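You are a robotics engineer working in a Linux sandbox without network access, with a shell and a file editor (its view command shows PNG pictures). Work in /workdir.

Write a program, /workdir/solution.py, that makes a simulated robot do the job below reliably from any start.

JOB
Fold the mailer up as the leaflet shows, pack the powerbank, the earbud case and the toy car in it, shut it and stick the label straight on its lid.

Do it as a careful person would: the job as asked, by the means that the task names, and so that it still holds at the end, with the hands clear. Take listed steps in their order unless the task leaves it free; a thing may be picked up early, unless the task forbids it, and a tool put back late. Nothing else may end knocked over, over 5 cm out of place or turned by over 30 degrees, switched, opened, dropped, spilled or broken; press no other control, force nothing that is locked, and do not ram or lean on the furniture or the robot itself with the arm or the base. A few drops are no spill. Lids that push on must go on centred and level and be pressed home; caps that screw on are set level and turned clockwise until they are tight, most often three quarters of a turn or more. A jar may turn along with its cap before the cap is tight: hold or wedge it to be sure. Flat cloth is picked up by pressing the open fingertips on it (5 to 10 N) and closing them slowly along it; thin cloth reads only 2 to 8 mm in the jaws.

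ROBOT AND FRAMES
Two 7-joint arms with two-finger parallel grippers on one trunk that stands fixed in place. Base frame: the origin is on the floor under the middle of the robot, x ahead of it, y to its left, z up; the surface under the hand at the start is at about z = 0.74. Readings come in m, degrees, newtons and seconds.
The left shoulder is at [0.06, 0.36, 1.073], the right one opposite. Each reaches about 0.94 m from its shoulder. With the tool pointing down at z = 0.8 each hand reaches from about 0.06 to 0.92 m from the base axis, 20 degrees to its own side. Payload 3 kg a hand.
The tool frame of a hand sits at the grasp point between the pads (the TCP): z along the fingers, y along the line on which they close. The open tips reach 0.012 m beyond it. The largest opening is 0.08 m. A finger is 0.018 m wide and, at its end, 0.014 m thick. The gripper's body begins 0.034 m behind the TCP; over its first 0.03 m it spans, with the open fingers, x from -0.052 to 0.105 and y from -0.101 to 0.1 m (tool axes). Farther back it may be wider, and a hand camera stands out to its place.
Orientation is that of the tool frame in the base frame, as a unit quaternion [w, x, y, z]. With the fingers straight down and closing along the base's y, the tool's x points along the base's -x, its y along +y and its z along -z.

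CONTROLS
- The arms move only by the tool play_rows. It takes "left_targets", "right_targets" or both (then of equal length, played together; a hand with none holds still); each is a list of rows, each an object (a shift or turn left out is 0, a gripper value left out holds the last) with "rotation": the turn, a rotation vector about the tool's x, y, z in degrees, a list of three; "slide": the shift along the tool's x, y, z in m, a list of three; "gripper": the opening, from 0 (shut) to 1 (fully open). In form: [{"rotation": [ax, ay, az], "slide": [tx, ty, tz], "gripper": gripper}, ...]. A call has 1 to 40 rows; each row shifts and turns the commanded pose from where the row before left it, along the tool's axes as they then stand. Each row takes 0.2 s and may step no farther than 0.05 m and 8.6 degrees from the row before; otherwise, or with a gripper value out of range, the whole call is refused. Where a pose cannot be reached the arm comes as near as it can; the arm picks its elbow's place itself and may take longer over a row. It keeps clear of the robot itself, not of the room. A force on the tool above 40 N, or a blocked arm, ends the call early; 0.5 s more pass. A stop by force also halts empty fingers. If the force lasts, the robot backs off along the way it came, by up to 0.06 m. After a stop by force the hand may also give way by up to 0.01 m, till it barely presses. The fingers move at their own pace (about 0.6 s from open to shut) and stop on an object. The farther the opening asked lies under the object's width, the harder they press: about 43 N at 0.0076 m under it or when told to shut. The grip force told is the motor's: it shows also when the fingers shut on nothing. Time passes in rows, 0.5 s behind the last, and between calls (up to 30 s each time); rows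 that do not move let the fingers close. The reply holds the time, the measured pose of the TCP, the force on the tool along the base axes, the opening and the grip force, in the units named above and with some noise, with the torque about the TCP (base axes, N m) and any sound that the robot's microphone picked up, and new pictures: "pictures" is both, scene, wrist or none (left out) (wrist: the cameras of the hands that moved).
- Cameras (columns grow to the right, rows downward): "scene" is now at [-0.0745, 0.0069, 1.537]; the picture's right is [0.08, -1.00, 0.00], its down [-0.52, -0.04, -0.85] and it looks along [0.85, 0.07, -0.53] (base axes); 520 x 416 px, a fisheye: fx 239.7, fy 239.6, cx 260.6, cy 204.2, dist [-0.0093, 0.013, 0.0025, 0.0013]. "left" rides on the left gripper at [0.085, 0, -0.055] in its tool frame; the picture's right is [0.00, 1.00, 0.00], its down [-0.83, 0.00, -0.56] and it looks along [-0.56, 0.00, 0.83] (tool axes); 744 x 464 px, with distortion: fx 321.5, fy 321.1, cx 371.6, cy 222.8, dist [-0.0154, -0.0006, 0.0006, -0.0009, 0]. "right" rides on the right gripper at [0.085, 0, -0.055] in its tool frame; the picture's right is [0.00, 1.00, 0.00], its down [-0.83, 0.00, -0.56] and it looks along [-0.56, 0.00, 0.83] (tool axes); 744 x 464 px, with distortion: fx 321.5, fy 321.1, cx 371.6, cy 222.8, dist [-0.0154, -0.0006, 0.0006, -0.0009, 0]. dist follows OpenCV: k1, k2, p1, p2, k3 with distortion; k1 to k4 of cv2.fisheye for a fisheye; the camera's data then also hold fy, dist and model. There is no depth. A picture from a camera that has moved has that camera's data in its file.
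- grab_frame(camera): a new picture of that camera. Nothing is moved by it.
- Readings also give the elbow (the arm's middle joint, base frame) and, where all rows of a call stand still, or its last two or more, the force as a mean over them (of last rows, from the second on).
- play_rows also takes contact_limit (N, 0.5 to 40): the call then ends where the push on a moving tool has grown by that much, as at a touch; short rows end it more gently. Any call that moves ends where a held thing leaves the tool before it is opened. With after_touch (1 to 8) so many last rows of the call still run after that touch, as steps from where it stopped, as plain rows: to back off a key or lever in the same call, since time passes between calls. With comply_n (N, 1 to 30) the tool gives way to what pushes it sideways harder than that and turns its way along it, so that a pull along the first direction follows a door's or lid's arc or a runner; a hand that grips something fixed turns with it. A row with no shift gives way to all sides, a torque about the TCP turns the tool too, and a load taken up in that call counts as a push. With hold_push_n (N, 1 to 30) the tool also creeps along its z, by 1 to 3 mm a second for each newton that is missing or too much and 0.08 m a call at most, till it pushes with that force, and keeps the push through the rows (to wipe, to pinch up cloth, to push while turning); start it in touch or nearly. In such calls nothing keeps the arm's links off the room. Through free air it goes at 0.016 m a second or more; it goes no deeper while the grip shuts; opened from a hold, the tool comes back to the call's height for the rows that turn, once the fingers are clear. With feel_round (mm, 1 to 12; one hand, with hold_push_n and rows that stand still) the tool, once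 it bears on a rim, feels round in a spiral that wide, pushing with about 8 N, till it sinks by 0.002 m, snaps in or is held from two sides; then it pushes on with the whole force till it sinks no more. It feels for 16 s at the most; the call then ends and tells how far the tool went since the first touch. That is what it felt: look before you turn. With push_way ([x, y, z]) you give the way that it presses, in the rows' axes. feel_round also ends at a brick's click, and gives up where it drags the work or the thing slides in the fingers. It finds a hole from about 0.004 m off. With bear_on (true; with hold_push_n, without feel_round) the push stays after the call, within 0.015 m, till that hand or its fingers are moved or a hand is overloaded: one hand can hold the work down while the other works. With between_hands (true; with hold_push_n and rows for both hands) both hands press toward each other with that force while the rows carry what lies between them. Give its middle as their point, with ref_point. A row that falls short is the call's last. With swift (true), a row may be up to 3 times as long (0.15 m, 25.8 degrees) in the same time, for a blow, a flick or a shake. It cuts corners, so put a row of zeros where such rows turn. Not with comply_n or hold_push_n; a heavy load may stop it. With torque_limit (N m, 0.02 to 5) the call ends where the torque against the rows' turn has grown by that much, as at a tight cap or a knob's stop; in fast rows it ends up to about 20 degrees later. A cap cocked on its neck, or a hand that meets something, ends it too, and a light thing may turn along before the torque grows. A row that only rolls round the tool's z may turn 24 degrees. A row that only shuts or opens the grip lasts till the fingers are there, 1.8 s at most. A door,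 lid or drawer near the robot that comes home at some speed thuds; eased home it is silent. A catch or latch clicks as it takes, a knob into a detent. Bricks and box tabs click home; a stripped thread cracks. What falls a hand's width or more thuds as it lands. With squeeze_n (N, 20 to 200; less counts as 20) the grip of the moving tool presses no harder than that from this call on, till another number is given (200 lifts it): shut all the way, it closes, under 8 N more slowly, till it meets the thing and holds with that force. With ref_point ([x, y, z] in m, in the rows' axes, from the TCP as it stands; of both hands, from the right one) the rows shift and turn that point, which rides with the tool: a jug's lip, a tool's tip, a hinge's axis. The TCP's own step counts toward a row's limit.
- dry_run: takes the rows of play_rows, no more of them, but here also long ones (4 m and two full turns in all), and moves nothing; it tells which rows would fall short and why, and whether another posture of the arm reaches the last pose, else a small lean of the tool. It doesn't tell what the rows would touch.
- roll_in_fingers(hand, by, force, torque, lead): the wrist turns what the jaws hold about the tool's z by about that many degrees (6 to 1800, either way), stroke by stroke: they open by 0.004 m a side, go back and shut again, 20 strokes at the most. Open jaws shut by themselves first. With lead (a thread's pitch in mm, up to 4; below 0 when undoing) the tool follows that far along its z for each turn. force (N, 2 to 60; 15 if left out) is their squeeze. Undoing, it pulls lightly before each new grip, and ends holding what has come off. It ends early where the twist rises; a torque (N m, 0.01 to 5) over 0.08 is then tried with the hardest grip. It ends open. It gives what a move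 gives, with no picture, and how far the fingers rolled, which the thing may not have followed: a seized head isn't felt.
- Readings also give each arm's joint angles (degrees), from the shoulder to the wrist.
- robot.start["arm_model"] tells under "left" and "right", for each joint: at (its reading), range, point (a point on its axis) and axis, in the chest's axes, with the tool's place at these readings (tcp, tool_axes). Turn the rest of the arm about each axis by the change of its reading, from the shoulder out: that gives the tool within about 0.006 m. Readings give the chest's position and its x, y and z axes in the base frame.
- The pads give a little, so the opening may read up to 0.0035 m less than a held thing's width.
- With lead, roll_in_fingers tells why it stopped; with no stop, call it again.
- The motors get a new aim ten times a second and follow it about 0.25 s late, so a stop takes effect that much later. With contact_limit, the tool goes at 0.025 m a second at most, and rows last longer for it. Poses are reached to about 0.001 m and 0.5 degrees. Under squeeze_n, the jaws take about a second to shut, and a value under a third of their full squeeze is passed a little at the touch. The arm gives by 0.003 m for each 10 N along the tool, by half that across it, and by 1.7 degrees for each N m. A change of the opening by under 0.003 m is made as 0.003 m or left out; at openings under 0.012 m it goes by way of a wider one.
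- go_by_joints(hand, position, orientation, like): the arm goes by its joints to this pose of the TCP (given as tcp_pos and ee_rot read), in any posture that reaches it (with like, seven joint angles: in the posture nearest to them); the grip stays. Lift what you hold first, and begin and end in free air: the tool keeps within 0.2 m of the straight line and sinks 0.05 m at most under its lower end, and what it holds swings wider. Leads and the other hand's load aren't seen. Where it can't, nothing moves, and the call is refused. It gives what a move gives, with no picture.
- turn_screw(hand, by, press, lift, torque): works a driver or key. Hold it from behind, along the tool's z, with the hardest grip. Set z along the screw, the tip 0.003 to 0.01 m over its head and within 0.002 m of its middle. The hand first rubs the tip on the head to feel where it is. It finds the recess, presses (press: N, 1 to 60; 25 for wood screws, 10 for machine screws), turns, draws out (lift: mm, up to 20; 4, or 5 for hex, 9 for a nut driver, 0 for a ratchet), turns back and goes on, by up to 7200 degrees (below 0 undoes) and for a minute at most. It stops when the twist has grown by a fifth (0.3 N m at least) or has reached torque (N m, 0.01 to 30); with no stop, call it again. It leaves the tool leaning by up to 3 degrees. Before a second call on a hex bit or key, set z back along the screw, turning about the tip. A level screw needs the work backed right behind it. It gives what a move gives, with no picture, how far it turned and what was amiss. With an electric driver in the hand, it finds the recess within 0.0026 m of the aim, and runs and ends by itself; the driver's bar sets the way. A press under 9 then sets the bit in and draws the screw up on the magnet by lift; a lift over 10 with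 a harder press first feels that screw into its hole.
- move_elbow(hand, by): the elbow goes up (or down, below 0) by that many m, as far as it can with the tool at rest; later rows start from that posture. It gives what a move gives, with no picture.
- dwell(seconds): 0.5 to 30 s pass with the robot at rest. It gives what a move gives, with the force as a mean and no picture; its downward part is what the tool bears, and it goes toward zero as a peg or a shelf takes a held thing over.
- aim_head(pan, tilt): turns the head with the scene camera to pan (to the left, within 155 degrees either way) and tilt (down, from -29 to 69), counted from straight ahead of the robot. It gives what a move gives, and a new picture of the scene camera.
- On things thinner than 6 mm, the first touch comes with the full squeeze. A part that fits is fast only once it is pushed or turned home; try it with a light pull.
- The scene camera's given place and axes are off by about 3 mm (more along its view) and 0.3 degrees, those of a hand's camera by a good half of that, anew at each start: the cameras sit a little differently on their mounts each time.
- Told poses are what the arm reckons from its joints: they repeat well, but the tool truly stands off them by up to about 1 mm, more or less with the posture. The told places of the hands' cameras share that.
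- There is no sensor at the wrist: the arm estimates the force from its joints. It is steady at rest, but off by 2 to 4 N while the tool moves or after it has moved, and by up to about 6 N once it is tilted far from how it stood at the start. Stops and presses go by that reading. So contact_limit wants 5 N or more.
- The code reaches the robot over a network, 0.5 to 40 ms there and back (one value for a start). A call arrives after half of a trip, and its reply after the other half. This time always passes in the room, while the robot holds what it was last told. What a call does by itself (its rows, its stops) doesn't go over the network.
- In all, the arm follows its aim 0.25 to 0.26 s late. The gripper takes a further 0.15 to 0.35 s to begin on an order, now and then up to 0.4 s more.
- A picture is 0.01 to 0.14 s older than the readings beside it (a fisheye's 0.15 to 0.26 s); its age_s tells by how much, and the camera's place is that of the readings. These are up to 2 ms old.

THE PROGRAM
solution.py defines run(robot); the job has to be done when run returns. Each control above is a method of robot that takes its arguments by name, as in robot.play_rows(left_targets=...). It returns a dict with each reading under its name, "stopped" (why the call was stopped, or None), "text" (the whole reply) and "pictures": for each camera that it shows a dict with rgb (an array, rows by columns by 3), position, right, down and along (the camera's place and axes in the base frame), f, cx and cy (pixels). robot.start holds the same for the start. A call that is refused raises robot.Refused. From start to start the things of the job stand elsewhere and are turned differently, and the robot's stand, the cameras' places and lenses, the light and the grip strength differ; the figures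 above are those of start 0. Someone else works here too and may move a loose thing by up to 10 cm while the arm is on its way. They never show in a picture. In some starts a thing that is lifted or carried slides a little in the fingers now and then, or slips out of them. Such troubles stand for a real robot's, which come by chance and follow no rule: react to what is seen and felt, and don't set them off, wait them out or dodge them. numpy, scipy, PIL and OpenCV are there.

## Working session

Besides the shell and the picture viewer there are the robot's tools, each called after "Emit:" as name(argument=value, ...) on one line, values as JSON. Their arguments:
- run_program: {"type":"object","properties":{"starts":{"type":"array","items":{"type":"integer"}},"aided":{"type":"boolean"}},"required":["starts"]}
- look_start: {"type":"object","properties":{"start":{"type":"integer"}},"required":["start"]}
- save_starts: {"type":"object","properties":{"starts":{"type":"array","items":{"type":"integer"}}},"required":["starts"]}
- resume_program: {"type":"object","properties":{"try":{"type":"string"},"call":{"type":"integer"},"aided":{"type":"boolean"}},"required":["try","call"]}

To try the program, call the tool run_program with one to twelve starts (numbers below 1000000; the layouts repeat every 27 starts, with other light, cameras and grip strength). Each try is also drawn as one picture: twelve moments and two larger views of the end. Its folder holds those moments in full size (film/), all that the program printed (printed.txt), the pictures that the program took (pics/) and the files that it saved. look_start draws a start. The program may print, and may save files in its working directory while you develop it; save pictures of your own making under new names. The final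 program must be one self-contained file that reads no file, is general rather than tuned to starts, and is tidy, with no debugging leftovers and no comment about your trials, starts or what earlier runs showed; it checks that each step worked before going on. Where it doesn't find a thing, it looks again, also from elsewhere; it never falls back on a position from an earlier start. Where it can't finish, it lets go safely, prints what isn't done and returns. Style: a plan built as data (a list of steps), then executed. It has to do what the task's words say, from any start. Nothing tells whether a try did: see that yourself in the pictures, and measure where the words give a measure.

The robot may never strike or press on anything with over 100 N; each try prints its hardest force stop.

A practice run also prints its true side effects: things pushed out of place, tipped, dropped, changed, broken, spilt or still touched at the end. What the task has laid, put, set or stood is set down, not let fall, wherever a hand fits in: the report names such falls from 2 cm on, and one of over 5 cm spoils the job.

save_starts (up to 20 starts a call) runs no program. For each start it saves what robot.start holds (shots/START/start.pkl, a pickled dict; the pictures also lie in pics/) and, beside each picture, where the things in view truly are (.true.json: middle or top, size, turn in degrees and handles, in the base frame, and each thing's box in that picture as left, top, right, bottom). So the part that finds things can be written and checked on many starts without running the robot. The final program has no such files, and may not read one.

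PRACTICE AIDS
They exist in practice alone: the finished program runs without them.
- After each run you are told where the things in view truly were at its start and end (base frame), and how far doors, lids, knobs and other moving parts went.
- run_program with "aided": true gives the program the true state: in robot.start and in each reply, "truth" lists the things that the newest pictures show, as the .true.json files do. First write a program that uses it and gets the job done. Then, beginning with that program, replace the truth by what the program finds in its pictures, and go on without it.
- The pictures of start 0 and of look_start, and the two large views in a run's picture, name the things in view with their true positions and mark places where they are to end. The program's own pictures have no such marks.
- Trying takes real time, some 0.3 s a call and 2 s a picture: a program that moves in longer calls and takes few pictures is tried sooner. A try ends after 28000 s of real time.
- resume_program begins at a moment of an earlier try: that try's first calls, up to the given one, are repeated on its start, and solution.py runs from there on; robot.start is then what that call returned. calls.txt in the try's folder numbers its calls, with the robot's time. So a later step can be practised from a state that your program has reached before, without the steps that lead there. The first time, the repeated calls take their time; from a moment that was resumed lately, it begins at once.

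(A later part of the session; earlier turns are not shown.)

Emit:
run_program(starts=[1018,1019,1020,1022,1017,1024,1000,1002,1004,1006,1008,1025], aided=true)

```text
start 1018: the program ran to its end; ended at 837 s after 417 calls; force stops 0; side effects: none; picture: runs/069_start1018/film.png
truly, at the start (base frame, m): mailer middle [0.572, -0.004, 0.741], turned -86.0 degrees; powerbank middle [0.679, 0.257, 0.75], turned 172.0 degrees; mailer inside top [0.576, -0.004, 0.743], turned -86.0 degrees; earbud case middle [0.557, 0.29, 0.751], turned 6.0 degrees; toy car middle [0.818, 0.319, 0.752], turned -8.0 degrees; label middle [0.737, -0.409, 0.815], turned -51.0 degrees; mailer left inner wall middle [0.558, 0.2, 0.741], turned to 0.0 degrees (shut 90.0, open 0.0); mailer right inner wall middle [0.586, -0.208, 0.741], turned to 0.0 degrees (shut 90.0, open 0.0); mailer right wall top middle [0.583, -0.173, 0.741], turned to 0.0 degrees (shut 90.0, open 0.0); mailer left wall top middle [0.56, 0.166, 0.741], turned to 0.0 degrees (shut 90.0, open 0.0); mailer right outer wall middle [0.581, -0.139, 0.741], turned to -0.0 degrees (shut 90.0, open 0.0); mailer right front ear middle [0.491, -0.136, 0.741], turned to -0.0 degrees (shut 90.0, open 0.0); mailer left outer wall middle [0.562, 0.131, 0.741], turned to -0.0 degrees (shut 90.0, open 0.0); mailer right back ear middle [0.669, -0.124, 0.741], turned to 0.0 degrees (shut 90.0, open 0.0); mailer left back ear middle [0.652, 0.128, 0.741], turned to 0.0 degrees (shut 90.0, open 0.0); mailer left front ear middle [0.474, 0.116, 0.741], turned to -0.0 degrees (shut 90.0, open 0.0)
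truly, at the end (base frame, m): label middle [0.561, 0.019, 0.804], turned -91.0 degrees; mailer left wall top middle [0.558, 0.122, 0.805], turned to 82.7 degrees (shut 90.0, open 0.0); mailer right wall top middle [0.558, -0.078, 0.805], turned to 81.4 degrees (shut 90.0, open 0.0); mailer left outer wall middle [0.558, 0.125, 0.773], turned to 89.6 degrees (shut 90.0, open 0.0); mailer left lid wing middle [0.559, 0.114, 0.779], turned to 89.0 degrees (shut 90.0, open 0.0); mailer right outer wall middle [0.558, -0.082, 0.773], turned to 89.6 degrees (shut 90.0, open 0.0); mailer left inner wall middle [0.558, 0.118, 0.774], turned to 96.6 degrees (shut 90.0, open 0.0); mailer right lid wing middle [0.559, -0.071, 0.779], turned to 89.1 degrees (shut 90.0, open 0.0); mailer right inner wall middle [0.558, -0.075, 0.775], turned to 97.9 degrees (shut 90.0, open 0.0); mailer lid middle [0.559, 0.022, 0.802], turned to 91.5 degrees (shut 90.0, open 0.0); mailer front wall middle [0.499, 0.022, 0.773], turned to 89.4 degrees (shut 90.0, open 0.0); mailer tuck flap middle [0.502, 0.022, 0.772], turned to 88.1 degrees (shut 90.0, open 0.0); mailer back wall middle [0.617, 0.022, 0.773], turned to 90.8 degrees (shut 90.0, open 0.0); label feeder middle [0.768, -0.384, 0.777], turned -51.0 degrees
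truly, parts that move: mailer left inner wall turns from 90 (shut) to 0 (open) degrees: 0 at the start, 0 to 109.4 on the way, 96.6 at the end; mailer right inner wall turns from 90 (shut) to 0 (open) degrees: 0 at the start, 0 to 110.9 on the way, 97.9 at the end; mailer right wall top turns from 90 (shut) to 0 (open) degrees: 0 at the start, -0.2 to 91.4 on the way, 81.4 at the end; mailer left wall top turns from 90 (shut) to 0 (open) degrees: 0 at the start, -0.2 to 98.1 on the way, 82.7 at the end; mailer right outer wall turns from 90 (shut) to 0 (open) degrees: -0 at the start, -0 to 90.5 on the way, 89.6 at the end; mailer right front ear turns from 90 (shut) to 0 (open) degrees: -0 at the start, -3.3 to 172 on the way, 89.5 at the end; mailer left outer wall turns from 90 (shut) to 0 (open) degrees: -0 at the start, -0 to 90.4 on the way, 89.6 at the end; mailer right back ear turns from 90 (shut) to 0 (open) degrees: 0 at the start, -3.9 to 172 on the way, 89.5 at the end

start 1019: the program ran to its end; ended at 880 s after 443 calls; force stops 0; side effects: none; picture: runs/069_start1019/film.png
truly, at the start (base frame, m): mailer middle [0.537, 0.037, 0.741], turned -107.0 degrees; powerbank middle [0.528, 0.306, 0.75], turned -19.0 degrees; mailer inside top [0.541, 0.036, 0.743], turned -107.0 degrees; earbud case middle [0.523, 0.415, 0.751], turned -133.0 degrees; toy car middle [0.69, 0.308, 0.752], turned 146.0 degrees; label middle [0.638, -0.33, 0.815], turned -77.0 degrees; mailer right back ear middle [0.587, -0.109, 0.741], turned to 0.0 degrees (shut 90.0, open 0.0); mailer right outer wall middle [0.499, -0.092, 0.741], turned to -0.0 degrees (shut 90.0, open 0.0); mailer right wall top middle [0.489, -0.126, 0.741], turned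 to 0.0 degrees (shut 90.0, open 0.0); mailer right inner wall middle [0.479, -0.159, 0.741], turned to 0.0 degrees (shut 90.0, open 0.0); mailer right lid wing middle [0.677, -0.125, 0.741], turned to 0.0 degrees (shut 90.0, open 0.0); mailer right front ear middle [0.416, -0.058, 0.741], turned to -0.0 degrees (shut 90.0, open 0.0); mailer left front ear middle [0.488, 0.183, 0.741], turned to -0.0 degrees (shut 90.0, open 0.0); mailer back wall middle [0.624, 0.011, 0.741], turned to -0.0 degrees (shut 90.0, open 0.0); mailer left inner wall middle [0.596, 0.233, 0.741], turned to 0.0 degrees (shut 90.0, open 0.0); mailer left wall top middle [0.586, 0.2, 0.741], turned to 0.0 degrees (shut 90.0, open 0.0)
truly, at the end (base frame, m): label middle [0.528, 0.051, 0.804], turned -87.0 degrees; mailer left wall top middle [0.522, 0.153, 0.805], turned to 85.4 degrees (shut 90.0, open 0.0); mailer right wall top middle [0.533, -0.047, 0.805], turned to 81.2 degrees (shut 90.0, open 0.0); mailer left outer wall middle [0.522, 0.157, 0.773], turned to 89.6 degrees (shut 90.0, open 0.0); mailer right outer wall middle [0.534, -0.05, 0.773], turned to 89.6 degrees (shut 90.0, open 0.0); mailer left lid wing middle [0.523, 0.146, 0.779], turned to 89.0 degrees (shut 90.0, open 0.0); mailer left inner wall middle [0.522, 0.15, 0.774], turned to 93.9 degrees (shut 90.0, open 0.0); mailer right lid wing middle [0.534, -0.039, 0.779], turned to 89.1 degrees (shut 90.0, open 0.0); mailer right inner wall middle [0.533, -0.043, 0.775], turned to 98.1 degrees (shut 90.0, open 0.0); mailer lid middle [0.528, 0.053, 0.802], turned to 91.5 degrees (shut 90.0, open 0.0); mailer front wall middle [0.468, 0.05, 0.773], turned to 89.4 degrees (shut 90.0, open 0.0); mailer tuck flap middle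 [0.472, 0.05, 0.772], turned to 88.1 degrees (shut 90.0, open 0.0); mailer back wall middle [0.586, 0.057, 0.773], turned to 90.8 degrees (shut 90.0, open 0.0); label feeder middle [0.677, -0.321, 0.777], turned -77.0 degrees
truly, parts that move: mailer right back ear turns from 90 (shut) to 0 (open) degrees: 0 at the start, -3.9 to 170.2 on the way, 89.5 at the end; mailer right outer wall turns from 90 (shut) to 0 (open) degrees: -0 at the start, -0 to 90.6 on the way, 89.6 at the end; mailer right wall top turns from 90 (shut) to 0 (open) degrees: 0 at the start, -0.2 to 91.9 on the way, 81.2 at the end; mailer right inner wall turns from 90 (shut) to 0 (open) degrees: 0 at the start, 0 to 111 on the way, 98.1 at the end; mailer right lid wing turns from 90 (shut) to 0 (open) degrees: 0 at the start, 0 to 100.6 on the way, 89.1 at the end; mailer right front ear turns from 90 (shut) to 0 (open) degrees: -0 at the start, -2.3 to 172 on the way, 89.5 at the end; mailer left front ear turns from 90 (shut) to 0 (open) degrees: -0 at the start, -2.3 to 172 on the way, 89.5 at the end; mailer back wall turns from 90 (shut) to 0 (open) degrees: -0 at the start, -0 to 91.2 on the way, 90.8 at the end

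start 1020: the program ran to its end; ended at 868 s after 430 calls; force stops 0; side effects: none; picture: runs/069_start1020/film.png
truly, at the start (base frame, m): mailer middle [0.516, -0.044, 0.741], turned -103.0 degrees; powerbank middle [0.708, 0.167, 0.75], turned 153.0 degrees; mailer inside top [0.52, -0.045, 0.743], turned -103.0 degrees; earbud case middle [0.394, 0.207, 0.751], turned -119.0 degrees; toy car middle [0.567, 0.254, 0.752], turned -64.0 degrees; label middle [0.696, -0.432, 0.815], turned -56.0 degrees; mailer right back ear middle [0.575, -0.187, 0.741], turned to 0.0 degrees (shut 90.0, open 0.0); mailer right lid wing middle [0.666, -0.197, 0.741], turned to 0.0 degrees (shut 90.0, open 0.0); mailer left inner wall middle [0.561, 0.155, 0.741], turned to 0.0 degrees (shut 90.0, open 0.0); mailer right outer wall middle [0.486, -0.176, 0.741], turned to -0.0 degrees (shut 90.0, open 0.0); mailer right wall top middle [0.478, -0.21, 0.741], turned to 0.0 degrees (shut 90.0, open 0.0); mailer right inner wall middle [0.47, -0.243, 0.741], turned to 0.0 degrees (shut 90.0, open 0.0); mailer back wall middle [0.604, -0.064, 0.741], turned to -0.0 degrees (shut 90.0, open 0.0); mailer left wall top middle [0.553, 0.121, 0.741], turned to 0.0 degrees (shut 90.0, open 0.0); mailer lid middle [0.691, -0.084, 0.741], turned to -0.0 degrees (shut 90.0, open 0.0); mailer right front ear middle [0.401, -0.147, 0.741], turned to -0.0 degrees (shut 90.0, open 0.0)
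truly, at the end (base frame, m): label middle [0.532, 0.021, 0.804], turned -89.0 degrees; mailer left wall top middle [0.528, 0.122, 0.805], turned to 85.6 degrees (shut 90.0, open 0.0); mailer right wall top middle [0.535, -0.078, 0.805], turned to 80.4 degrees (shut 90.0, open 0.0); mailer left outer wall middle [0.528, 0.126, 0.773], turned to 89.6 degrees (shut 90.0, open 0.0); mailer right outer wall middle [0.535, -0.081, 0.773], turned to 89.6 degrees (shut 90.0, open 0.0); mailer left lid wing middle [0.53, 0.115, 0.779], turned to 89.0 degrees (shut 90.0, open 0.0); mailer left inner wall middle [0.529, 0.119, 0.774], turned to 93.7 degrees (shut 90.0, open 0.0); mailer right lid wing middle [0.536, -0.07, 0.779], turned to 89.1 degrees (shut 90.0, open 0.0); mailer right inner wall middle [0.535, -0.074, 0.775], turned to 98.9 degrees (shut 90.0, open 0.0); mailer lid middle [0.532, 0.022, 0.802], turned to 91.5 degrees (shut 90.0, open 0.0); mailer front wall middle [0.472, 0.02, 0.773], turned to 89.4 degrees (shut 90.0, open 0.0); mailer tuck flap middle [0.476, 0.02, 0.772], turned to 88.1 degrees (shut 90.0, open 0.0); mailer back wall middle [0.59, 0.024, 0.773], turned to 90.8 degrees (shut 90.0, open 0.0); label feeder middle [0.729, -0.41, 0.777], turned -56.0 degrees
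truly, parts that move: mailer right back ear turns from 90 (shut) to 0 (open) degrees: 0 at the start, -3.9 to 172 on the way, 89.5 at the end; mailer right lid wing turns from 90 (shut) to 0 (open) degrees: 0 at the start, 0 to 100.8 on the way, 89.1 at the end; mailer left inner wall turns from 90 (shut) to 0 (open) degrees: 0 at the start, 0 to 108.5 on the way, 93.7 at the end; mailer right outer wall turns from 90 (shut) to 0 (open) degrees: -0 at the start, -0 to 90.8 on the way, 89.6 at the end; mailer right wall top turns from 90 (shut) to 0 (open) degrees: 0 at the start, -0.2 to 90.5 on the way, 80.4 at the end; mailer right inner wall turns from 90 (shut) to 0 (open) degrees: 0 at the start, 0 to 111.1 on the way, 98.9 at the end; mailer back wall turns from 90 (shut) to 0 (open) degrees: -0 at the start, -0 to 91.2 on the way, 90.8 at the end; mailer left wall top turns from 90 (shut) to 0 (open) degrees: 0 at the start, -0.2 to 98.1 on the way, 85.6 at the end

start 1022: the program ran to its end; ended at 875 s after 436 calls; force stops 0; side effects: none; picture: runs/069_start1022/film.png
truly, at the start (base frame, m): mailer middle [0.577, -0.032, 0.741], turned -118.0 degrees; powerbank middle [0.597, 0.397, 0.75], turned -155.0 degrees; mailer inside top [0.58, -0.033, 0.743], turned -118.0 degrees; earbud case middle [0.462, 0.164, 0.751], turned 172.0 degrees; toy car middle [0.62, 0.248, 0.752], turned 64.0 degrees; label middle [0.735, -0.345, 0.815], turned -68.0 degrees; mailer right inner wall middle [0.483, -0.213, 0.741], turned to 0.0 degrees (shut 90.0, open 0.0); mailer right wall top middle [0.498, -0.182, 0.741], turned to 0.0 degrees (shut 90.0, open 0.0); mailer right outer wall middle [0.515, -0.151, 0.741], turned to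 -0.0 degrees (shut 90.0, open 0.0); mailer right back ear middle [0.598, -0.185, 0.741], turned to 0.0 degrees (shut 90.0, open 0.0); mailer right front ear middle [0.439, -0.102, 0.741], turned to -0.0 degrees (shut 90.0, open 0.0); mailer left front ear middle [0.556, 0.122, 0.741], turned to -0.0 degrees (shut 90.0, open 0.0); mailer right lid wing middle [0.683, -0.217, 0.741], turned to 0.0 degrees (shut 90.0, open 0.0); mailer back wall middle [0.657, -0.073, 0.741], turned to -0.0 degrees (shut 90.0, open 0.0); mailer front wall middle [0.497, 0.01, 0.741], turned to 0.0 degrees (shut 90.0, open 0.0); mailer left inner wall middle [0.671, 0.15, 0.741], turned to 0.0 degrees (shut 90.0, open 0.0)
truly, at the end (base frame, m): label middle [0.528, 0.019, 0.804], turned -89.0 degrees; mailer left wall top middle [0.522, 0.121, 0.805], turned to 87.8 degrees (shut 90.0, open 0.0); mailer right wall top middle [0.529, -0.08, 0.805], turned to 83.7 degrees (shut 90.0, open 0.0); mailer left outer wall middle [0.522, 0.124, 0.773], turned to 89.6 degrees (shut 90.0, open 0.0); mailer right outer wall middle [0.53, -0.083, 0.773], turned to 89.6 degrees (shut 90.0, open 0.0); mailer left lid wing middle [0.524, 0.113, 0.779], turned to 89.0 degrees (shut 90.0, open 0.0); mailer right lid wing middle [0.53, -0.072, 0.779], turned to 89.0 degrees (shut 90.0, open 0.0); mailer left inner wall middle [0.522, 0.117, 0.774], turned to 91.5 degrees (shut 90.0, open 0.0); mailer right inner wall middle [0.529, -0.076, 0.774], turned to 95.6 degrees (shut 90.0, open 0.0); mailer lid middle [0.527, 0.021, 0.802], turned to 91.5 degrees (shut 90.0, open 0.0); mailer front wall middle [0.467, 0.018, 0.773], turned to 89.4 degrees (shut 90.0, open 0.0); mailer tuck flap middle [0.47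, 0.019, 0.772], turned to 88.1 degrees (shut 90.0, open 0.0); mailer back wall middle [0.584, 0.023, 0.773], turned to 90.8 degrees (shut 90.0, open 0.0); label feeder middle [0.772, -0.33, 0.777], turned -68.0 degrees
truly, parts that move: mailer right inner wall turns from 90 (shut) to 0 (open) degrees: 0 at the start, 0 to 110.5 on the way, 95.6 at the end; mailer right wall top turns from 90 (shut) to 0 (open) degrees: 0 at the start, -0.2 to 91.5 on the way, 83.7 at the end; mailer right outer wall turns from 90 (shut) to 0 (open) degrees: -0 at the start, -0 to 90.6 on the way, 89.6 at the end; mailer right back ear turns from 90 (shut) to 0 (open) degrees: 0 at the start, -4.1 to 170.4 on the way, 89.5 at the end; mailer right front ear turns from 90 (shut) to 0 (open) degrees: -0 at the start, -3.1 to 172 on the way, 89.5 at the end; mailer left front ear turns from 90 (shut) to 0 (open) degrees: -0 at the start, -3.1 to 172 on the way, 89.5 at the end; mailer right lid wing turns from 90 (shut) to 0 (open) degrees: 0 at the start, 0 to 101.5 on the way, 89 at the end; mailer back wall turns from 90 (shut) to 0 (open) degrees: -0 at the start, -0 to 91.2 on the way, 90.8 at the end

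start 1017: the program ran to its end; ended at 941 s after 461 calls; force stops 0; side effects: none; picture: runs/069_start1017/film.png
truly, at the start (base frame, m): mailer middle [0.597, -0.03, 0.741], turned 87.0 degrees; powerbank middle [0.745, 0.251, 0.75], turned -137.0 degrees; mailer inside top [0.593, -0.03, 0.743], turned 87.0 degrees; earbud case middle [0.457, 0.289, 0.751], turned 106.0 degrees; toy car middle [0.499, 0.191, 0.752], turned 60.0 degrees; label middle [0.731, -0.358, 0.815], turned -96.0 degrees; mailer left inner wall middle [0.585, -0.234, 0.741], turned to 0.0 degrees (shut 90.0, open 0.0); mailer left wall top middle [0.587, -0.2, 0.741], turned to 0.0 degrees (shut 90.0, open 0.0); mailer left outer wall middle [0.589, -0.165, 0.741], turned to -0.0 degrees (shut 90.0, open 0.0); mailer left back ear middle [0.501, -0.151, 0.741], turned to 0.0 degrees (shut 90.0, open 0.0); mailer right lid wing middle [0.424, 0.096, 0.741], turned to 0.0 degrees (shut 90.0, open 0.0); mailer right back ear middle [0.515, 0.101, 0.741], turned to 0.0 degrees (shut 90.0, open 0.0); mailer left front ear middle [0.679, -0.161, 0.741], turned to -0.0 degrees (shut 90.0, open 0.0); mailer right inner wall middle [0.609, 0.174, 0.741], turned to 0.0 degrees (shut 90.0, open 0.0); mailer left lid wing middle [0.411, -0.135, 0.741], turned to 0.0 degrees (shut 90.0, open 0.0); mailer right wall top middle [0.607, 0.14, 0.741], turned to 0.0 degrees (shut 90.0, open 0.0)
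truly, at the end (base frame, m): label middle [0.531, 0.019, 0.804], turned -90.0 degrees; mailer left wall top middle [0.53, 0.12, 0.805], turned to 89.6 degrees (shut 90.0, open 0.0); mailer right wall top middle [0.533, -0.08, 0.805], turned to 82.2 degrees (shut 90.0, open 0.0); mailer left outer wall middle [0.53, 0.123, 0.773], turned to 89.6 degrees (shut 90.0, open 0.0); mailer left lid wing middle [0.531, 0.112, 0.779], turned to 89.0 degrees (shut 90.0, open 0.0); mailer right outer wall middle [0.533, -0.084, 0.773], turned to 89.6 degrees (shut 90.0, open 0.0); mailer left inner wall middle [0.53, 0.116, 0.774], turned to 89.8 degrees (shut 90.0, open 0.0); mailer right lid wing middle [0.534, -0.073, 0.779], turned to 89.1 degrees (shut 90.0, open 0.0); mailer right inner wall middle [0.533, -0.077, 0.774], turned to 97.1 degrees (shut 90.0, open 0.0); mailer lid middle [0.532, 0.02, 0.802], turned to 91.5 degrees (shut 90.0, open 0.0); mailer front wall middle [0.472, 0.019, 0.773], turned to 89.4 degrees (shut 90.0, open 0.0); mailer tuck flap middle [0.475, 0.019, 0.772], turned to 88.1 degrees (shut 90.0, open 0.0); mailer back wall middle [0.59, 0.021, 0.773], turned to 90.8 degrees (shut 90.0, open 0.0); label feeder middle [0.77, -0.362, 0.777], turned -96.0 degrees
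truly, parts that move: mailer left inner wall turns from 90 (shut) to 0 (open) degrees: 0 at the start, 0 to 106.2 on the way, 89.8 at the end; mailer left wall top turns from 90 (shut) to 0 (open) degrees: 0 at the start, -0.2 to 98.6 on the way, 89.6 at the end; mailer left outer wall turns from 90 (shut) to 0 (open) degrees: -0 at the start, -0 to 90.4 on the way, 89.6 at the end; mailer left back ear turns from 90 (shut) to 0 (open) degrees: 0 at the start, -1.2 to 172 on the way, 89.5 at the end; mailer right lid wing turns from 90 (shut) to 0 (open) degrees: 0 at the start, 0 to 101.6 on the way, 89.1 at the end; mailer right back ear turns from 90 (shut) to 0 (open) degrees: 0 at the start, -3.8 to 171.9 on the way, 89.5 at the end; mailer left front ear turns from 90 (shut) to 0 (open) degrees: -0 at the start, -4.1 to 172 on the way, 89.5 at the end; mailer right inner wall turns from 90 (shut) to 0 (open) degrees: 0 at the start, 0 to 109.1 on the way, 97.1 at the end

start 1024: the program ran to its end; ended at 883 s after 445 calls; force stops 0; side effects: none; picture: runs/069_start1024/film.png
truly, at the start (base frame, m): mailer middle [0.426, 0.036, 0.741], turned -91.0 degrees; powerbank middle [0.519, 0.449, 0.75], turned 143.0 degrees; mailer inside top [0.43, 0.036, 0.743], turned -91.0 degrees; earbud case middle [0.543, 0.284, 0.751], turned 46.0 degrees; toy car middle [0.377, 0.463, 0.752], turned 3.0 degrees; label middle [0.57, -0.261, 0.815], turned -58.0 degrees; mailer right back ear middle [0.513, -0.092, 0.741], turned to 0.0 degrees (shut 90.0, open 0.0); mailer right outer wall middle [0.424, -0.099, 0.741], turned to -0.0 degrees (shut 90.0, open 0.0); mailer right wall top middle [0.423, -0.134, 0.741], turned to 0.0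 degrees (shut 90.0, open 0.0); mailer back wall middle [0.516, 0.034, 0.741], turned to -0.0 degrees (shut 90.0, open 0.0); mailer right lid wing middle [0.604, -0.083, 0.741], turned to 0.0 degrees (shut 90.0, open 0.0); mailer right inner wall middle [0.422, -0.168, 0.741], turned to 0.0 degrees (shut 90.0, open 0.0); mailer right front ear middle [0.335, -0.089, 0.741], turned to -0.0 degrees (shut 90.0, open 0.0); mailer lid middle [0.605, 0.033, 0.741], turned to -0.0 degrees (shut 90.0, open 0.0); mailer left inner wall middle [0.429, 0.24, 0.741], turned to 0.0 degrees (shut 90.0, open 0.0); mailer front wall middle [0.336, 0.037, 0.741], turned to -0.0 degrees (shut 90.0, open 0.0)
truly, at the end (base frame, m): label middle [0.524, 0.152, 0.804], turned -90.0 degrees; mailer left wall top middle [0.521, 0.254, 0.805], turned to 87.8 degrees (shut 90.0, open 0.0); mailer right wall top middle [0.525, 0.054, 0.805], turned to 80.7 degrees (shut 90.0, open 0.0); mailer left outer wall middle [0.521, 0.257, 0.773], turned to 89.6 degrees (shut 90.0, open 0.0); mailer right outer wall middle [0.525, 0.05, 0.773], turned to 89.6 degrees (shut 90.0, open 0.0); mailer left lid wing middle [0.522, 0.246, 0.779], turned to 89.0 degrees (shut 90.0, open 0.0); mailer left inner wall middle [0.521, 0.25, 0.774], turned to 91.6 degrees (shut 90.0, open 0.0); mailer right lid wing middle [0.525, 0.061, 0.779], turned to 89.1 degrees (shut 90.0, open 0.0); mailer right inner wall middle [0.525, 0.057, 0.775], turned to 98.6 degrees (shut 90.0, open 0.0); mailer lid middle [0.524, 0.154, 0.802], turned to 91.5 degrees (shut 90.0, open 0.0); label feeder middle [0.604, -0.24, 0.777], turned -58.0 degrees; mailer front wall middle [0.464, 0.153, 0.773], turned to 89.4 degrees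 (shut 90.0, open 0.0); mailer tuck flap middle [0.467, 0.153, 0.772], turned to 88.1 degrees (shut 90.0, open 0.0); mailer back wall middle [0.581, 0.155, 0.773], turned to 90.8 degrees (shut 90.0, open 0.0)
truly, parts that move: mailer right back ear turns from 90 (shut) to 0 (open) degrees: 0 at the start, -4.1 to 171.5 on the way, 89.5 at the end; mailer right outer wall turns from 90 (shut) to 0 (open) degrees: -0 at the start, -0 to 90.6 on the way, 89.6 at the end; mailer right wall top turns from 90 (shut) to 0 (open) degrees: 0 at the start, -0.2 to 91.5 on the way, 80.7 at the end; mailer back wall turns from 90 (shut) to 0 (open) degrees: -0 at the start, -0 to 91.2 on the way, 90.8 at the end; mailer right lid wing turns from 90 (shut) to 0 (open) degrees: 0 at the start, 0 to 104.5 on the way, 89.1 at the end; mailer right inner wall turns from 90 (shut) to 0 (open) degrees: 0 at the start, 0 to 109.4 on the way, 98.6 at the end; mailer right front ear turns from 90 (shut) to 0 (open) degrees: -0 at the start, -2.8 to 172 on the way, 89.5 at the end; mailer lid turns from 90 (shut) to 0 (open) degrees: -0 at the start, -0.5 to 91.5 on the way, 91.5 at the end

start 1000: the program ran to its end; ended at 851 s after 418 calls; force stops 0; side effects: none; picture: runs/069_start1000/film.png
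truly, at the start (base frame, m): mailer middle [0.504, 0.02, 0.741], turned -100.0 degrees; powerbank middle [0.705, 0.309, 0.75], turned 150.0 degrees; mailer inside top [0.508, 0.019, 0.743], turned -100.0 degrees; earbud case middle [0.401, 0.385, 0.751], turned 15.0 degrees; toy car middle [0.435, 0.502, 0.752], turned -36.0 degrees; label middle [0.468, -0.353, 0.815], turned -94.0 degrees; mailer right front ear middle [0.395, -0.089, 0.741], turned to -0.0 degrees (shut 90.0, open 0.0); mailer right outer wall middle [0.481, -0.113, 0.741], turned to -0.0 degrees (shut 90.0, open 0.0); mailer front wall middle [0.415, 0.035, 0.741], turned to 0.0 degrees (shut 90.0, open 0.0); mailer left inner wall middle [0.539, 0.221, 0.741], turned to 0.0 degrees (shut 90.0, open 0.0); mailer right wall top middle [0.475, -0.147, 0.741], turned to 0.0 degrees (shut 90.0, open 0.0); mailer left wall top middle [0.533, 0.187, 0.741], turned to 0.0 degrees (shut 90.0, open 0.0); mailer right inner wall middle [0.47, -0.181, 0.741], turned to 0.0 degrees (shut 90.0, open 0.0); mailer left front ear middle [0.438, 0.16, 0.741], turned to -0.0 degrees (shut 90.0, open 0.0); mailer left outer wall middle [0.527, 0.153, 0.741], turned to -0.0 degrees (shut 90.0, open 0.0); mailer right back ear middle [0.571, -0.12, 0.741], turned to 0.0 degrees (shut 90.0, open 0.0)
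truly, at the end (base frame, m): label middle [0.527, 0.101, 0.804], turned -91.0 degrees; mailer left wall top middle [0.525, 0.202, 0.805], turned to 82.6 degrees (shut 90.0, open 0.0); mailer right wall top middle [0.526, 0.002, 0.805], turned to 82.4 degrees (shut 90.0, open 0.0); mailer left outer wall middle [0.525, 0.205, 0.773], turned to 89.6 degrees (shut 90.0, open 0.0); mailer right outer wall middle [0.526, -0.002, 0.773], turned to 89.6 degrees (shut 90.0, open 0.0); mailer left lid wing middle [0.526, 0.194, 0.779], turned to 89.0 degrees (shut 90.0, open 0.0); mailer left inner wall middle [0.525, 0.198, 0.774], turned to 96.7 degrees (shut 90.0, open 0.0); mailer right lid wing middle [0.527, 0.009, 0.779], turned to 89.0 degrees (shut 90.0, open 0.0); mailer right inner wall middle [0.526, 0.005, 0.774], turned to 96.9 degrees (shut 90.0, open 0.0); mailer lid middle [0.526, 0.102, 0.802], turned to 91.5 degrees (shut 90.0, open 0.0); mailer front wall middle [0.466, 0.102, 0.773], turned to 89.4 degrees (shut 90.0, open 0.0); mailer tuck flap middle [0.469, 0.102, 0.772], turned to 88.1 degrees (shut 90.0, open 0.0); mailer back wall middle [0.584, 0.102, 0.773], turned to 90.8 degrees (shut 90.0, open 0.0); label feeder middle [0.508, -0.355, 0.777], turned -94.0 degrees
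truly, parts that move: mailer right front ear turns from 90 (shut) to 0 (open) degrees: -0 at the start, -3.7 to 172 on the way, 89.5 at the end; mailer right outer wall turns from 90 (shut) to 0 (open) degrees: -0 at the start, -0.4 to 90.4 on the way, 89.6 at the end; mailer front wall turns from 90 (shut) to 0 (open) degrees: 0 at the start, 0 to 138.5 on the way, 89.4 at the end; mailer left inner wall turns from 90 (shut) to 0 (open) degrees: 0 at the start, 0 to 109.5 on the way, 96.7 at the end; mailer right wall top turns from 90 (shut) to 0 (open) degrees: 0 at the start, -0.2 to 96.4 on the way, 82.4 at the end; mailer left wall top turns from 90 (shut) to 0 (open) degrees: 0 at the start, -0.2 to 98.1 on the way, 82.6 at the end; mailer right inner wall turns from 90 (shut) to 0 (open) degrees: 0 at the start, 0 to 104.9 on the way, 96.9 at the end; mailer left front ear turns from 90 (shut) to 0 (open) degrees: -0 at the start, -3.7 to 172 on the way, 89.5 at the end

start 1002: the program ran to its end; ended at 882 s after 430 calls; force stops 0; side effects: none; picture: runs/069_start1002/film.png
truly, at the start (base frame, m): mailer middle [0.621, -0.031, 0.741], turned -46.0 degrees; powerbank middle [0.613, 0.23, 0.75], turned 44.0 degrees; mailer inside top [0.624, -0.029, 0.743], turned -46.0 degrees; earbud case middle [0.485, 0.273, 0.751], turned -154.0 degrees; toy car middle [0.556, 0.36, 0.752], turned -48.0 degrees; label middle [0.624, -0.397, 0.815], turned -60.0 degrees; mailer right front ear middle [0.644, -0.184, 0.741], turned to -0.0 degrees (shut 90.0, open 0.0); mailer right outer wall middle [0.714, -0.129, 0.741], turned to -0.0 degrees (shut 90.0, open 0.0); mailer right wall top middle [0.738, -0.154, 0.741], turned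 to 0.0 degrees (shut 90.0, open 0.0); mailer right inner wall middle [0.762, -0.179, 0.741], turned to 0.0 degrees (shut 90.0, open 0.0); label feeder middle [0.658, -0.377, 0.777], turned -60.0 degrees; mailer front wall middle [0.556, -0.094, 0.741], turned to 0.0 degrees (shut 90.0, open 0.0); mailer left lid wing middle [0.671, 0.176, 0.741], turned to 0.0 degrees (shut 90.0, open 0.0); mailer left back ear middle [0.598, 0.121, 0.741], turned to 0.0 degrees (shut 90.0, open 0.0); mailer right back ear middle [0.772, -0.061, 0.741], turned to 0.0 degrees (shut 90.0, open 0.0); mailer left inner wall middle [0.479, 0.116, 0.741], turned to 0.0 degrees (shut 90.0, open 0.0)
truly, at the end (base frame, m): label middle [0.53, 0.017, 0.804], turned -90.0 degrees; mailer left wall top middle [0.529, 0.119, 0.805], turned to 85.1 degrees (shut 90.0, open 0.0); mailer right wall top middle [0.53, -0.081, 0.805], turned to 79.5 degrees (shut 90.0, open 0.0); mailer left outer wall middle [0.529, 0.123, 0.773], turned to 89.6 degrees (shut 90.0, open 0.0); mailer left lid wing middle [0.53, 0.112, 0.779], turned to 89.0 degrees (shut 90.0, open 0.0); mailer right outer wall middle [0.53, -0.084, 0.773], turned to 89.7 degrees (shut 90.0, open 0.0); mailer left inner wall middle [0.529, 0.116, 0.774], turned to 94.3 degrees (shut 90.0, open 0.0); mailer right inner wall middle [0.53, -0.077, 0.775], turned to 99.8 degrees (shut 90.0, open 0.0); mailer lid middle [0.53, 0.019, 0.802], turned to 91.5 degrees (shut 90.0, open 0.0); mailer front wall middle [0.47, 0.019, 0.773], turned to 89.4 degrees (shut 90.0, open 0.0); mailer tuck flap middle [0.473, 0.019, 0.772], turned to 88.1 degrees (shut 90.0, open 0.0); label feeder middle [0.658, -0.377, 0.777], turned -60.0 degrees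; mailer back wall middle [0.588, 0.02, 0.773], turned to 90.8 degrees (shut 90.0, open 0.0)
truly, parts that move: mailer right front ear turns from 90 (shut) to 0 (open) degrees: -0 at the start, -4.5 to 172 on the way, 89.5 at the end; mailer right outer wall turns from 90 (shut) to 0 (open) degrees: -0 at the start, -0 to 90.9 on the way, 89.7 at the end; mailer right wall top turns from 90 (shut) to 0 (open) degrees: 0 at the start, -0.2 to 87.7 on the way, 79.5 at the end; mailer right inner wall turns from 90 (shut) to 0 (open) degrees: 0 at the start, 0 to 111.8 on the way, 99.8 at the end; mailer front wall turns from 90 (shut) to 0 (open) degrees: 0 at the start, -0.9 to 139 on the way, 89.4 at the end; mailer left lid wing turns from 90 (shut) to 0 (open) degrees: 0 at the start, 0 to 106.2 on the way, 89 at the end; mailer left back ear turns from 90 (shut) to 0 (open) degrees: 0 at the start, -1.2 to 169.9 on the way, 89.5 at the end; mailer right back ear turns from 90 (shut) to 0 (open) degrees: 0 at the start, -3.4 to 171.6 on the way, 89.5 at the end

start 1004: the program ran to its end; ended at 900 s after 440 calls; force stops 0; side effects: none; picture: runs/069_start1004/film.png
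truly, at the start (base frame, m): mailer middle [0.626, -0.144, 0.741], turned 2.0 degrees; powerbank middle [0.525, 0.354, 0.75], turned -167.0 degrees; mailer inside top [0.626, -0.14, 0.743], turned 2.0 degrees; earbud case middle [0.466, 0.149, 0.751], turned 104.0 degrees; toy car middle [0.702, 0.3, 0.752], turned -39.0 degrees; label middle [0.717, -0.372, 0.815], turned -118.0 degrees; mailer front wall middle [0.629, -0.234, 0.741], turned to 0.0 degrees (shut 90.0, open 0.0); mailer right front ear middle [0.755, -0.228, 0.741], turned to -0.0 degrees (shut 90.0, open 0.0); label feeder middle [0.753, -0.39, 0.777], turned -118.0 degrees; mailer right outer wall middle [0.761, -0.139, 0.741], turned to -0.0 degrees (shut 90.0, open 0.0); mailer left front ear middle [0.503, -0.238, 0.741], turned to -0.0 degrees (shut 90.0, open 0.0); mailer tuck flap middle [0.616, 0.12, 0.741], turned to -0.0 degrees (shut 90.0, open 0.0); mailer right wall top middle [0.796, -0.138, 0.741], turned to 0.0 degrees (shut 90.0, open 0.0); mailer back wall middle [0.622, -0.054, 0.741], turned to -0.0 degrees (shut 90.0, open 0.0); mailer left outer wall middle [0.491, -0.149, 0.741], turned to -0.0 degrees (shut 90.0, open 0.0); mailer right back ear middle [0.748, -0.05, 0.741], turned to 0.0 degrees (shut 90.0, open 0.0)
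truly, at the end (base frame, m): label middle [0.524, 0.012, 0.804], turned -88.0 degrees; mailer left wall top middle [0.521, 0.114, 0.805], turned to 81.4 degrees (shut 90.0, open 0.0); mailer right wall top middle [0.528, -0.086, 0.805], turned to 80.9 degrees (shut 90.0, open 0.0); mailer left outer wall middle [0.521, 0.117, 0.773], turned to 89.6 degrees (shut 90.0, open 0.0); mailer right outer wall middle [0.528, -0.09, 0.773], turned to 89.6 degrees (shut 90.0, open 0.0); mailer left lid wing middle [0.522, 0.106, 0.779], turned to 89.1 degrees (shut 90.0, open 0.0); mailer right lid wing middle [0.528, -0.078, 0.779], turned to 89.1 degrees (shut 90.0, open 0.0); mailer left inner wall middle [0.521, 0.11, 0.775], turned to 97.9 degrees (shut 90.0, open 0.0); mailer right inner wall middle [0.527, -0.082, 0.775], turned to 98.4 degrees (shut 90.0, open 0.0); mailer lid middle [0.525, 0.014, 0.802], turned to 91.5 degrees (shut 90.0, open 0.0); mailer front wall middle [0.465, 0.012, 0.773], turned to 89.4 degrees (shut 90.0, open 0.0); mailer tuck flap middle [0.468, 0.012, 0.772], turned to 88.1 degrees (shut 90.0, open 0.0); mailer back wall middle [0.583, 0.016, 0.773], turned to 90.8 degrees (shut 90.0, open 0.0); label feeder middle [0.753, -0.39, 0.777], turned -117.0 degrees
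truly, parts that move: mailer front wall turns from 90 (shut) to 0 (open) degrees: 0 at the start, -0.6 to 138.2 on the way, 89.4 at the end; mailer right front ear turns from 90 (shut) to 0 (open) degrees: -0 at the start, -3.2 to 172 on the way, 89.5 at the end; mailer right outer wall turns from 90 (shut) to 0 (open) degrees: -0 at the start, -0 to 90.7 on the way, 89.6 at the end; mailer left front ear turns from 90 (shut) to 0 (open) degrees: -0 at the start, -3.2 to 172 on the way, 89.5 at the end; mailer tuck flap turns from 90 (shut) to 0 (open) degrees: -0 at the start, -0 to 113.1 on the way, 88.1 at the end; mailer right wall top turns from 90 (shut) to 0 (open) degrees: 0 at the start, -0.2 to 91.5 on the way, 80.9 at the end; mailer back wall turns from 90 (shut) to 0 (open) degrees: -0 at the start, -0 to 91.2 on the way, 90.8 at the end; mailer left outer wall turns from 90 (shut) to 0 (open) degrees: -0 at the start, -0 to 90.4 on the way, 89.6 at the end

start 1006: the program ran to its end; ended at 929 s after 456 calls; force stops 0; side effects: none; picture: runs/069_start1006/film.png
truly, at the start (base frame, m): mailer middle [0.67, -0.081, 0.741], turned 112.0 degrees; powerbank middle [0.511, 0.078, 0.75], turned -90.0 degrees; mailer inside top [0.666, -0.083, 0.743], turned 112.0 degrees; earbud case middle [0.702, 0.206, 0.751], turned 154.0 degrees; toy car middle [0.67, 0.305, 0.752], turned -178.0 degrees; label middle [0.68, -0.468, 0.815], turned -95.0 degrees; mailer right inner wall middle [0.593, 0.108, 0.741], turned to 0.0 degrees (shut 90.0, open 0.0); mailer right wall top middle [0.606, 0.076, 0.741], turned to 0.0 degrees (shut 90.0, open 0.0); mailer left lid wing middle [0.547, -0.256, 0.741], turned to 0.0 degrees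 (shut 90.0, open 0.0); mailer lid middle [0.504, -0.149, 0.741], turned to -0.0 degrees (shut 90.0, open 0.0); mailer right outer wall middle [0.619, 0.044, 0.741], turned to -0.0 degrees (shut 90.0, open 0.0); mailer left back ear middle [0.635, -0.232, 0.741], turned to 0.0 degrees (shut 90.0, open 0.0); mailer right front ear middle [0.705, 0.069, 0.741], turned to -0.0 degrees (shut 90.0, open 0.0); mailer back wall middle [0.586, -0.115, 0.741], turned to -0.0 degrees (shut 90.0, open 0.0); mailer tuck flap middle [0.425, -0.181, 0.741], turned to -0.0 degrees (shut 90.0, open 0.0); mailer right back ear middle [0.54, 0.002, 0.741], turned to 0.0 degrees (shut 90.0, open 0.0)
truly, at the end (base frame, m): label middle [0.531, 0.021, 0.804], turned -90.0 degrees; mailer left wall top middle [0.529, 0.121, 0.805], turned to 88.0 degrees (shut 90.0, open 0.0); mailer right wall top middle [0.53, -0.079, 0.805], turned to 80.5 degrees (shut 90.0, open 0.0); mailer left outer wall middle [0.529, 0.125, 0.773], turned to 89.6 degrees (shut 90.0, open 0.0); mailer right outer wall middle [0.53, -0.083, 0.773], turned to 89.6 degrees (shut 90.0, open 0.0); mailer left lid wing middle [0.53, 0.113, 0.779], turned to 89.0 degrees (shut 90.0, open 0.0); mailer left inner wall middle [0.529, 0.117, 0.774], turned to 91.3 degrees (shut 90.0, open 0.0); mailer right inner wall middle [0.53, -0.075, 0.775], turned to 98.8 degrees (shut 90.0, open 0.0); mailer lid middle [0.53, 0.021, 0.802], turned to 91.5 degrees (shut 90.0, open 0.0); mailer front wall middle [0.47, 0.021, 0.773], turned to 89.4 degrees (shut 90.0, open 0.0); mailer tuck flap middle [0.473, 0.021, 0.772], turned to 88.1 degrees (shut 90.0, open 0.0); mailer back wall middle [0.588, 0.021, 0.773], turned to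 90.8 degrees (shut 90.0, open 0.0); label feeder middle [0.72, -0.471, 0.777], turned -95.0 degrees
truly, parts that move: mailer right inner wall turns from 90 (shut) to 0 (open) degrees: 0 at the start, 0 to 109.5 on the way, 98.8 at the end; mailer right wall top turns from 90 (shut) to 0 (open) degrees: 0 at the start, -0.2 to 91.9 on the way, 80.5 at the end; mailer left lid wing turns from 90 (shut) to 0 (open) degrees: 0 at the start, 0 to 101.2 on the way, 89 at the end; mailer lid turns from 90 (shut) to 0 (open) degrees: -0 at the start, -0.9 to 91.5 on the way, 91.5 at the end; mailer right outer wall turns from 90 (shut) to 0 (open) degrees: -0 at the start, -0 to 90.7 on the way, 89.6 at the end; mailer left back ear turns from 90 (shut) to 0 (open) degrees: 0 at the start, -1.2 to 172 on the way, 89.5 at the end; mailer right front ear turns from 90 (shut) to 0 (open) degrees: -0 at the start, -2.9 to 172 on the way, 89.5 at the end; mailer back wall turns from 90 (shut) to 0 (open) degrees: -0 at the start, -0 to 91.2 on the way, 90.8 at the end

start 1008: the program ran to its end; ended at 61 s after 39 calls; force stops 0; side effects: none; picture: runs/069_start1008/film.png
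truly, at the start (base frame, m): mailer middle [0.609, 0.038, 0.741], turned 22.0 degrees; powerbank middle [0.587, 0.467, 0.75], turned 35.0 degrees; mailer inside top [0.607, 0.042, 0.743], turned 22.0 degrees; earbud case middle [0.777, 0.246, 0.751], turned 129.0 degrees; toy car middle [0.695, 0.341, 0.752], turned 115.0 degrees; label middle [0.793, -0.343, 0.815], turned -72.0 degrees; mailer tuck flap middle [0.511, 0.285, 0.741], turned to -0.0 degrees (shut 90.0, open 0.0); mailer lid middle [0.543, 0.205, 0.741], turned to -0.0 degrees (shut 90.0, open 0.0); mailer left front ear middle [0.524, -0.091, 0.741], turned to -0.0 degrees (shut 90.0, open 0.0); mailer right lid wing middle [0.65, 0.248, 0.741], turned to 0.0 degrees (shut 90.0, open 0.0); mailer front wall middle [0.642, -0.046, 0.741], turned to 0.0 degrees (shut 90.0, open 0.0); mailer left lid wing middle [0.435, 0.163, 0.741], turned to 0.0 degrees (shut 90.0, open 0.0); mailer left outer wall middle [0.483, -0.011, 0.741], turned to -0.0 degrees (shut 90.0, open 0.0); mailer left wall top middle [0.451, -0.024, 0.741], turned to -0.0 degrees (shut 90.0, open 0.0); mailer left inner wall middle [0.419, -0.037, 0.741], turned to -0.0 degrees (shut 90.0, open 0.0); mailer back wall middle [0.575, 0.123, 0.741], turned to -0.0 degrees (shut 90.0, open 0.0)
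truly, at the end (base frame, m): mailer middle [0.609, 0.038, 0.741], turned 22.0 degrees; powerbank middle [0.587, 0.467, 0.75], turned 35.0 degrees; mailer inside top [0.607, 0.042, 0.743], turned 22.0 degrees; earbud case middle [0.851, 0.217, 0.751], turned 129.0 degrees; toy car middle [0.701, 0.385, 0.752], turned -179.0 degrees; label middle [0.793, -0.343, 0.815], turned -72.0 degrees; mailer lid middle [0.543, 0.205, 0.741], turned to -0.0 degrees (shut 90.0, open 0.0); mailer right lid wing middle [0.65, 0.248, 0.741], turned to 0.0 degrees (shut 90.0, open 0.0); mailer tuck flap middle [0.511, 0.285, 0.741], turned to -0.0 degrees (shut 90.0, open 0.0); mailer left front ear middle [0.524, -0.091, 0.741], turned to -0.0 degrees (shut 90.0, open 0.0); mailer back wall middle [0.575, 0.123, 0.741], turned to -0.0 degrees (shut 90.0, open 0.0); mailer right back ear middle [0.693, 0.168, 0.741], turned to 0.0 degrees (shut 90.0, open 0.0); mailer front wall middle [0.642, -0.046, 0.741], turned to 0.0 degrees (shut 90.0, open 0.0); mailer left lid wing middle [0.435, 0.163, 0.741], turned to 0.0 degrees (shut 90.0, open 0.0); mailer left outer wall middle [0.483, -0.011, 0.741], turned to -0.0 degrees (shut 90.0, open 0.0); mailer left wall top middle [0.451, -0.024, 0.741], turned to -0.0 degrees (shut 90.0, open 0.0)
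truly, parts that move: mailer tuck flap turns from 90 (shut) to 0 (open) degrees: -0 at the start, -0 to -0 on the way, -0 at the end; mailer lid turns from 90 (shut) to 0 (open) degrees: -0 at the start, -0 to -0 on the way, -0 at the end; mailer left front ear turns from 90 (shut) to 0 (open) degrees: -0 at the start, -0 to -0 on the way, -0 at the end; mailer right lid wing turns from 90 (shut) to 0 (open) degrees: 0 at the start, 0 to 0 on the way, 0 at the end; mailer front wall turns from 90 (shut) to 0 (open) degrees: 0 at the start, 0 to 0 on the way, 0 at the end; mailer left lid wing turns from 90 (shut) to 0 (open) degrees: 0 at the start, 0 to 0 on the way, 0 at the end; mailer left outer wall turns from 90 (shut) to 0 (open) degrees: -0 at the start, -0 to -0 on the way, -0 at the end; mailer left wall top turns from 90 (shut) to 0 (open) degrees: -0 at the start, -0 to -0 on the way, -0 at the end
Gave up (a pose is out of reach). Not done: clear the work area; lay the blank square at the edge; calibrate the hand cameras; lift the front wall; crease the front wall; start the back crease; crease the back wall; fold the right ears in; fold the left ears in; crease the right wall; roll the right wall over; roll the left wall over; pack the powerbank; pack the earbud case; pack the toy car; crease the tuck flap; crease the right wing; crease the left wing; tuck the wings in; shut the lid; peel the label off; lay the label on the lid; press the label on

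start 1025: the program ran to its end; ended at 908 s after 431 calls; force stops 0; side effects: none; picture: runs/069_start1025/film.png
truly, at the start (base frame, m): mailer middle [0.612, 0.125, 0.741], turned -34.0 degrees; powerbank middle [0.374, 0.275, 0.75], turned 65.0 degrees; mailer inside top [0.614, 0.128, 0.743], turned -34.0 degrees; earbud case middle [0.441, 0.397, 0.751], turned 175.0 degrees; toy car middle [0.596, 0.441, 0.752], turned 82.0 degrees; label middle [0.537, -0.22, 0.815], turned -111.0 degrees; mailer right front ear middle [0.668, -0.019, 0.741], turned to -0.0 degrees (shut 90.0, open 0.0); mailer front wall middle [0.562, 0.05, 0.741], turned to 0.0 degrees (shut 90.0, open 0.0); mailer right outer wall middle [0.725, 0.05, 0.741], turned to -0.0 degrees (shut 90.0, open 0.0); mailer right wall top middle [0.754, 0.031, 0.741], turned to 0.0 degrees (shut 90.0, open 0.0); mailer right inner wall middle [0.782, 0.012, 0.741], turned to 0.0 degrees (shut 90.0, open 0.0); label feeder middle [0.575, -0.234, 0.777], turned -111.0 degrees; mailer left lid wing middle [0.616, 0.339, 0.741], turned to 0.0 degrees (shut 90.0, open 0.0); mailer right back ear middle [0.767, 0.129, 0.741], turned to 0.0 degrees (shut 90.0, open 0.0); mailer back wall middle [0.662, 0.2, 0.741], turned to -0.0 degrees (shut 90.0, open 0.0); mailer left back ear middle [0.556, 0.269, 0.741], turned to 0.0 degrees (shut 90.0, open 0.0)
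truly, at the end (base frame, m): label middle [0.521, 0.193, 0.804], turned -92.0 degrees; mailer left wall top middle [0.517, 0.296, 0.805], turned to 81.8 degrees (shut 90.0, open 0.0); mailer right wall top middle [0.527, 0.096, 0.805], turned to 80.3 degrees (shut 90.0, open 0.0); mailer left outer wall middle [0.517, 0.299, 0.773], turned to 89.6 degrees (shut 90.0, open 0.0); mailer left lid wing middle [0.519, 0.288, 0.779], turned to 89.1 degrees (shut 90.0, open 0.0); mailer left inner wall middle [0.517, 0.292, 0.774], turned to 97.5 degrees (shut 90.0, open 0.0); mailer right outer wall middle [0.528, 0.092, 0.773], turned to 89.6 degrees (shut 90.0, open 0.0); mailer right inner wall middle [0.527, 0.1, 0.775], turned to 98.9 degrees (shut 90.0, open 0.0); mailer lid middle [0.523, 0.196, 0.802], turned to 91.5 degrees (shut 90.0, open 0.0); mailer front wall middle [0.463, 0.193, 0.773], turned to 89.4 degrees (shut 90.0, open 0.0); mailer tuck flap middle [0.466, 0.193, 0.772], turned to 88.1 degrees (shut 90.0, open 0.0); label feeder middle [0.575, -0.234, 0.777], turned -111.0 degrees; mailer back wall middle [0.581, 0.199, 0.773], turned to 90.8 degrees (shut 90.0, open 0.0)
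truly, parts that move: mailer right front ear turns from 90 (shut) to 0 (open) degrees: -0 at the start, -3 to 172 on the way, 89.5 at the end; mailer front wall turns from 90 (shut) to 0 (open) degrees: 0 at the start, 0 to 138 on the way, 89.4 at the end; mailer right outer wall turns from 90 (shut) to 0 (open) degrees: -0 at the start, -0 to 90.6 on the way, 89.6 at the end; mailer right wall top turns from 90 (shut) to 0 (open) degrees: 0 at the start, -0.2 to 93.2 on the way, 80.3 at the end; mailer right inner wall turns from 90 (shut) to 0 (open) degrees: 0 at the start, 0 to 111.4 on the way, 98.9 at the end; mailer left lid wing turns from 90 (shut) to 0 (open) degrees: 0 at the start, 0 to 102.9 on the way, 89.1 at the end; mailer right back ear turns from 90 (shut) to 0 (open) degrees: 0 at the start, -3.1 to 172 on the way, 89.5 at the end; mailer back wall turns from 90 (shut) to 0 (open) degrees: -0 at the start, -0 to 91.2 on the way, 90.8 at the end
```

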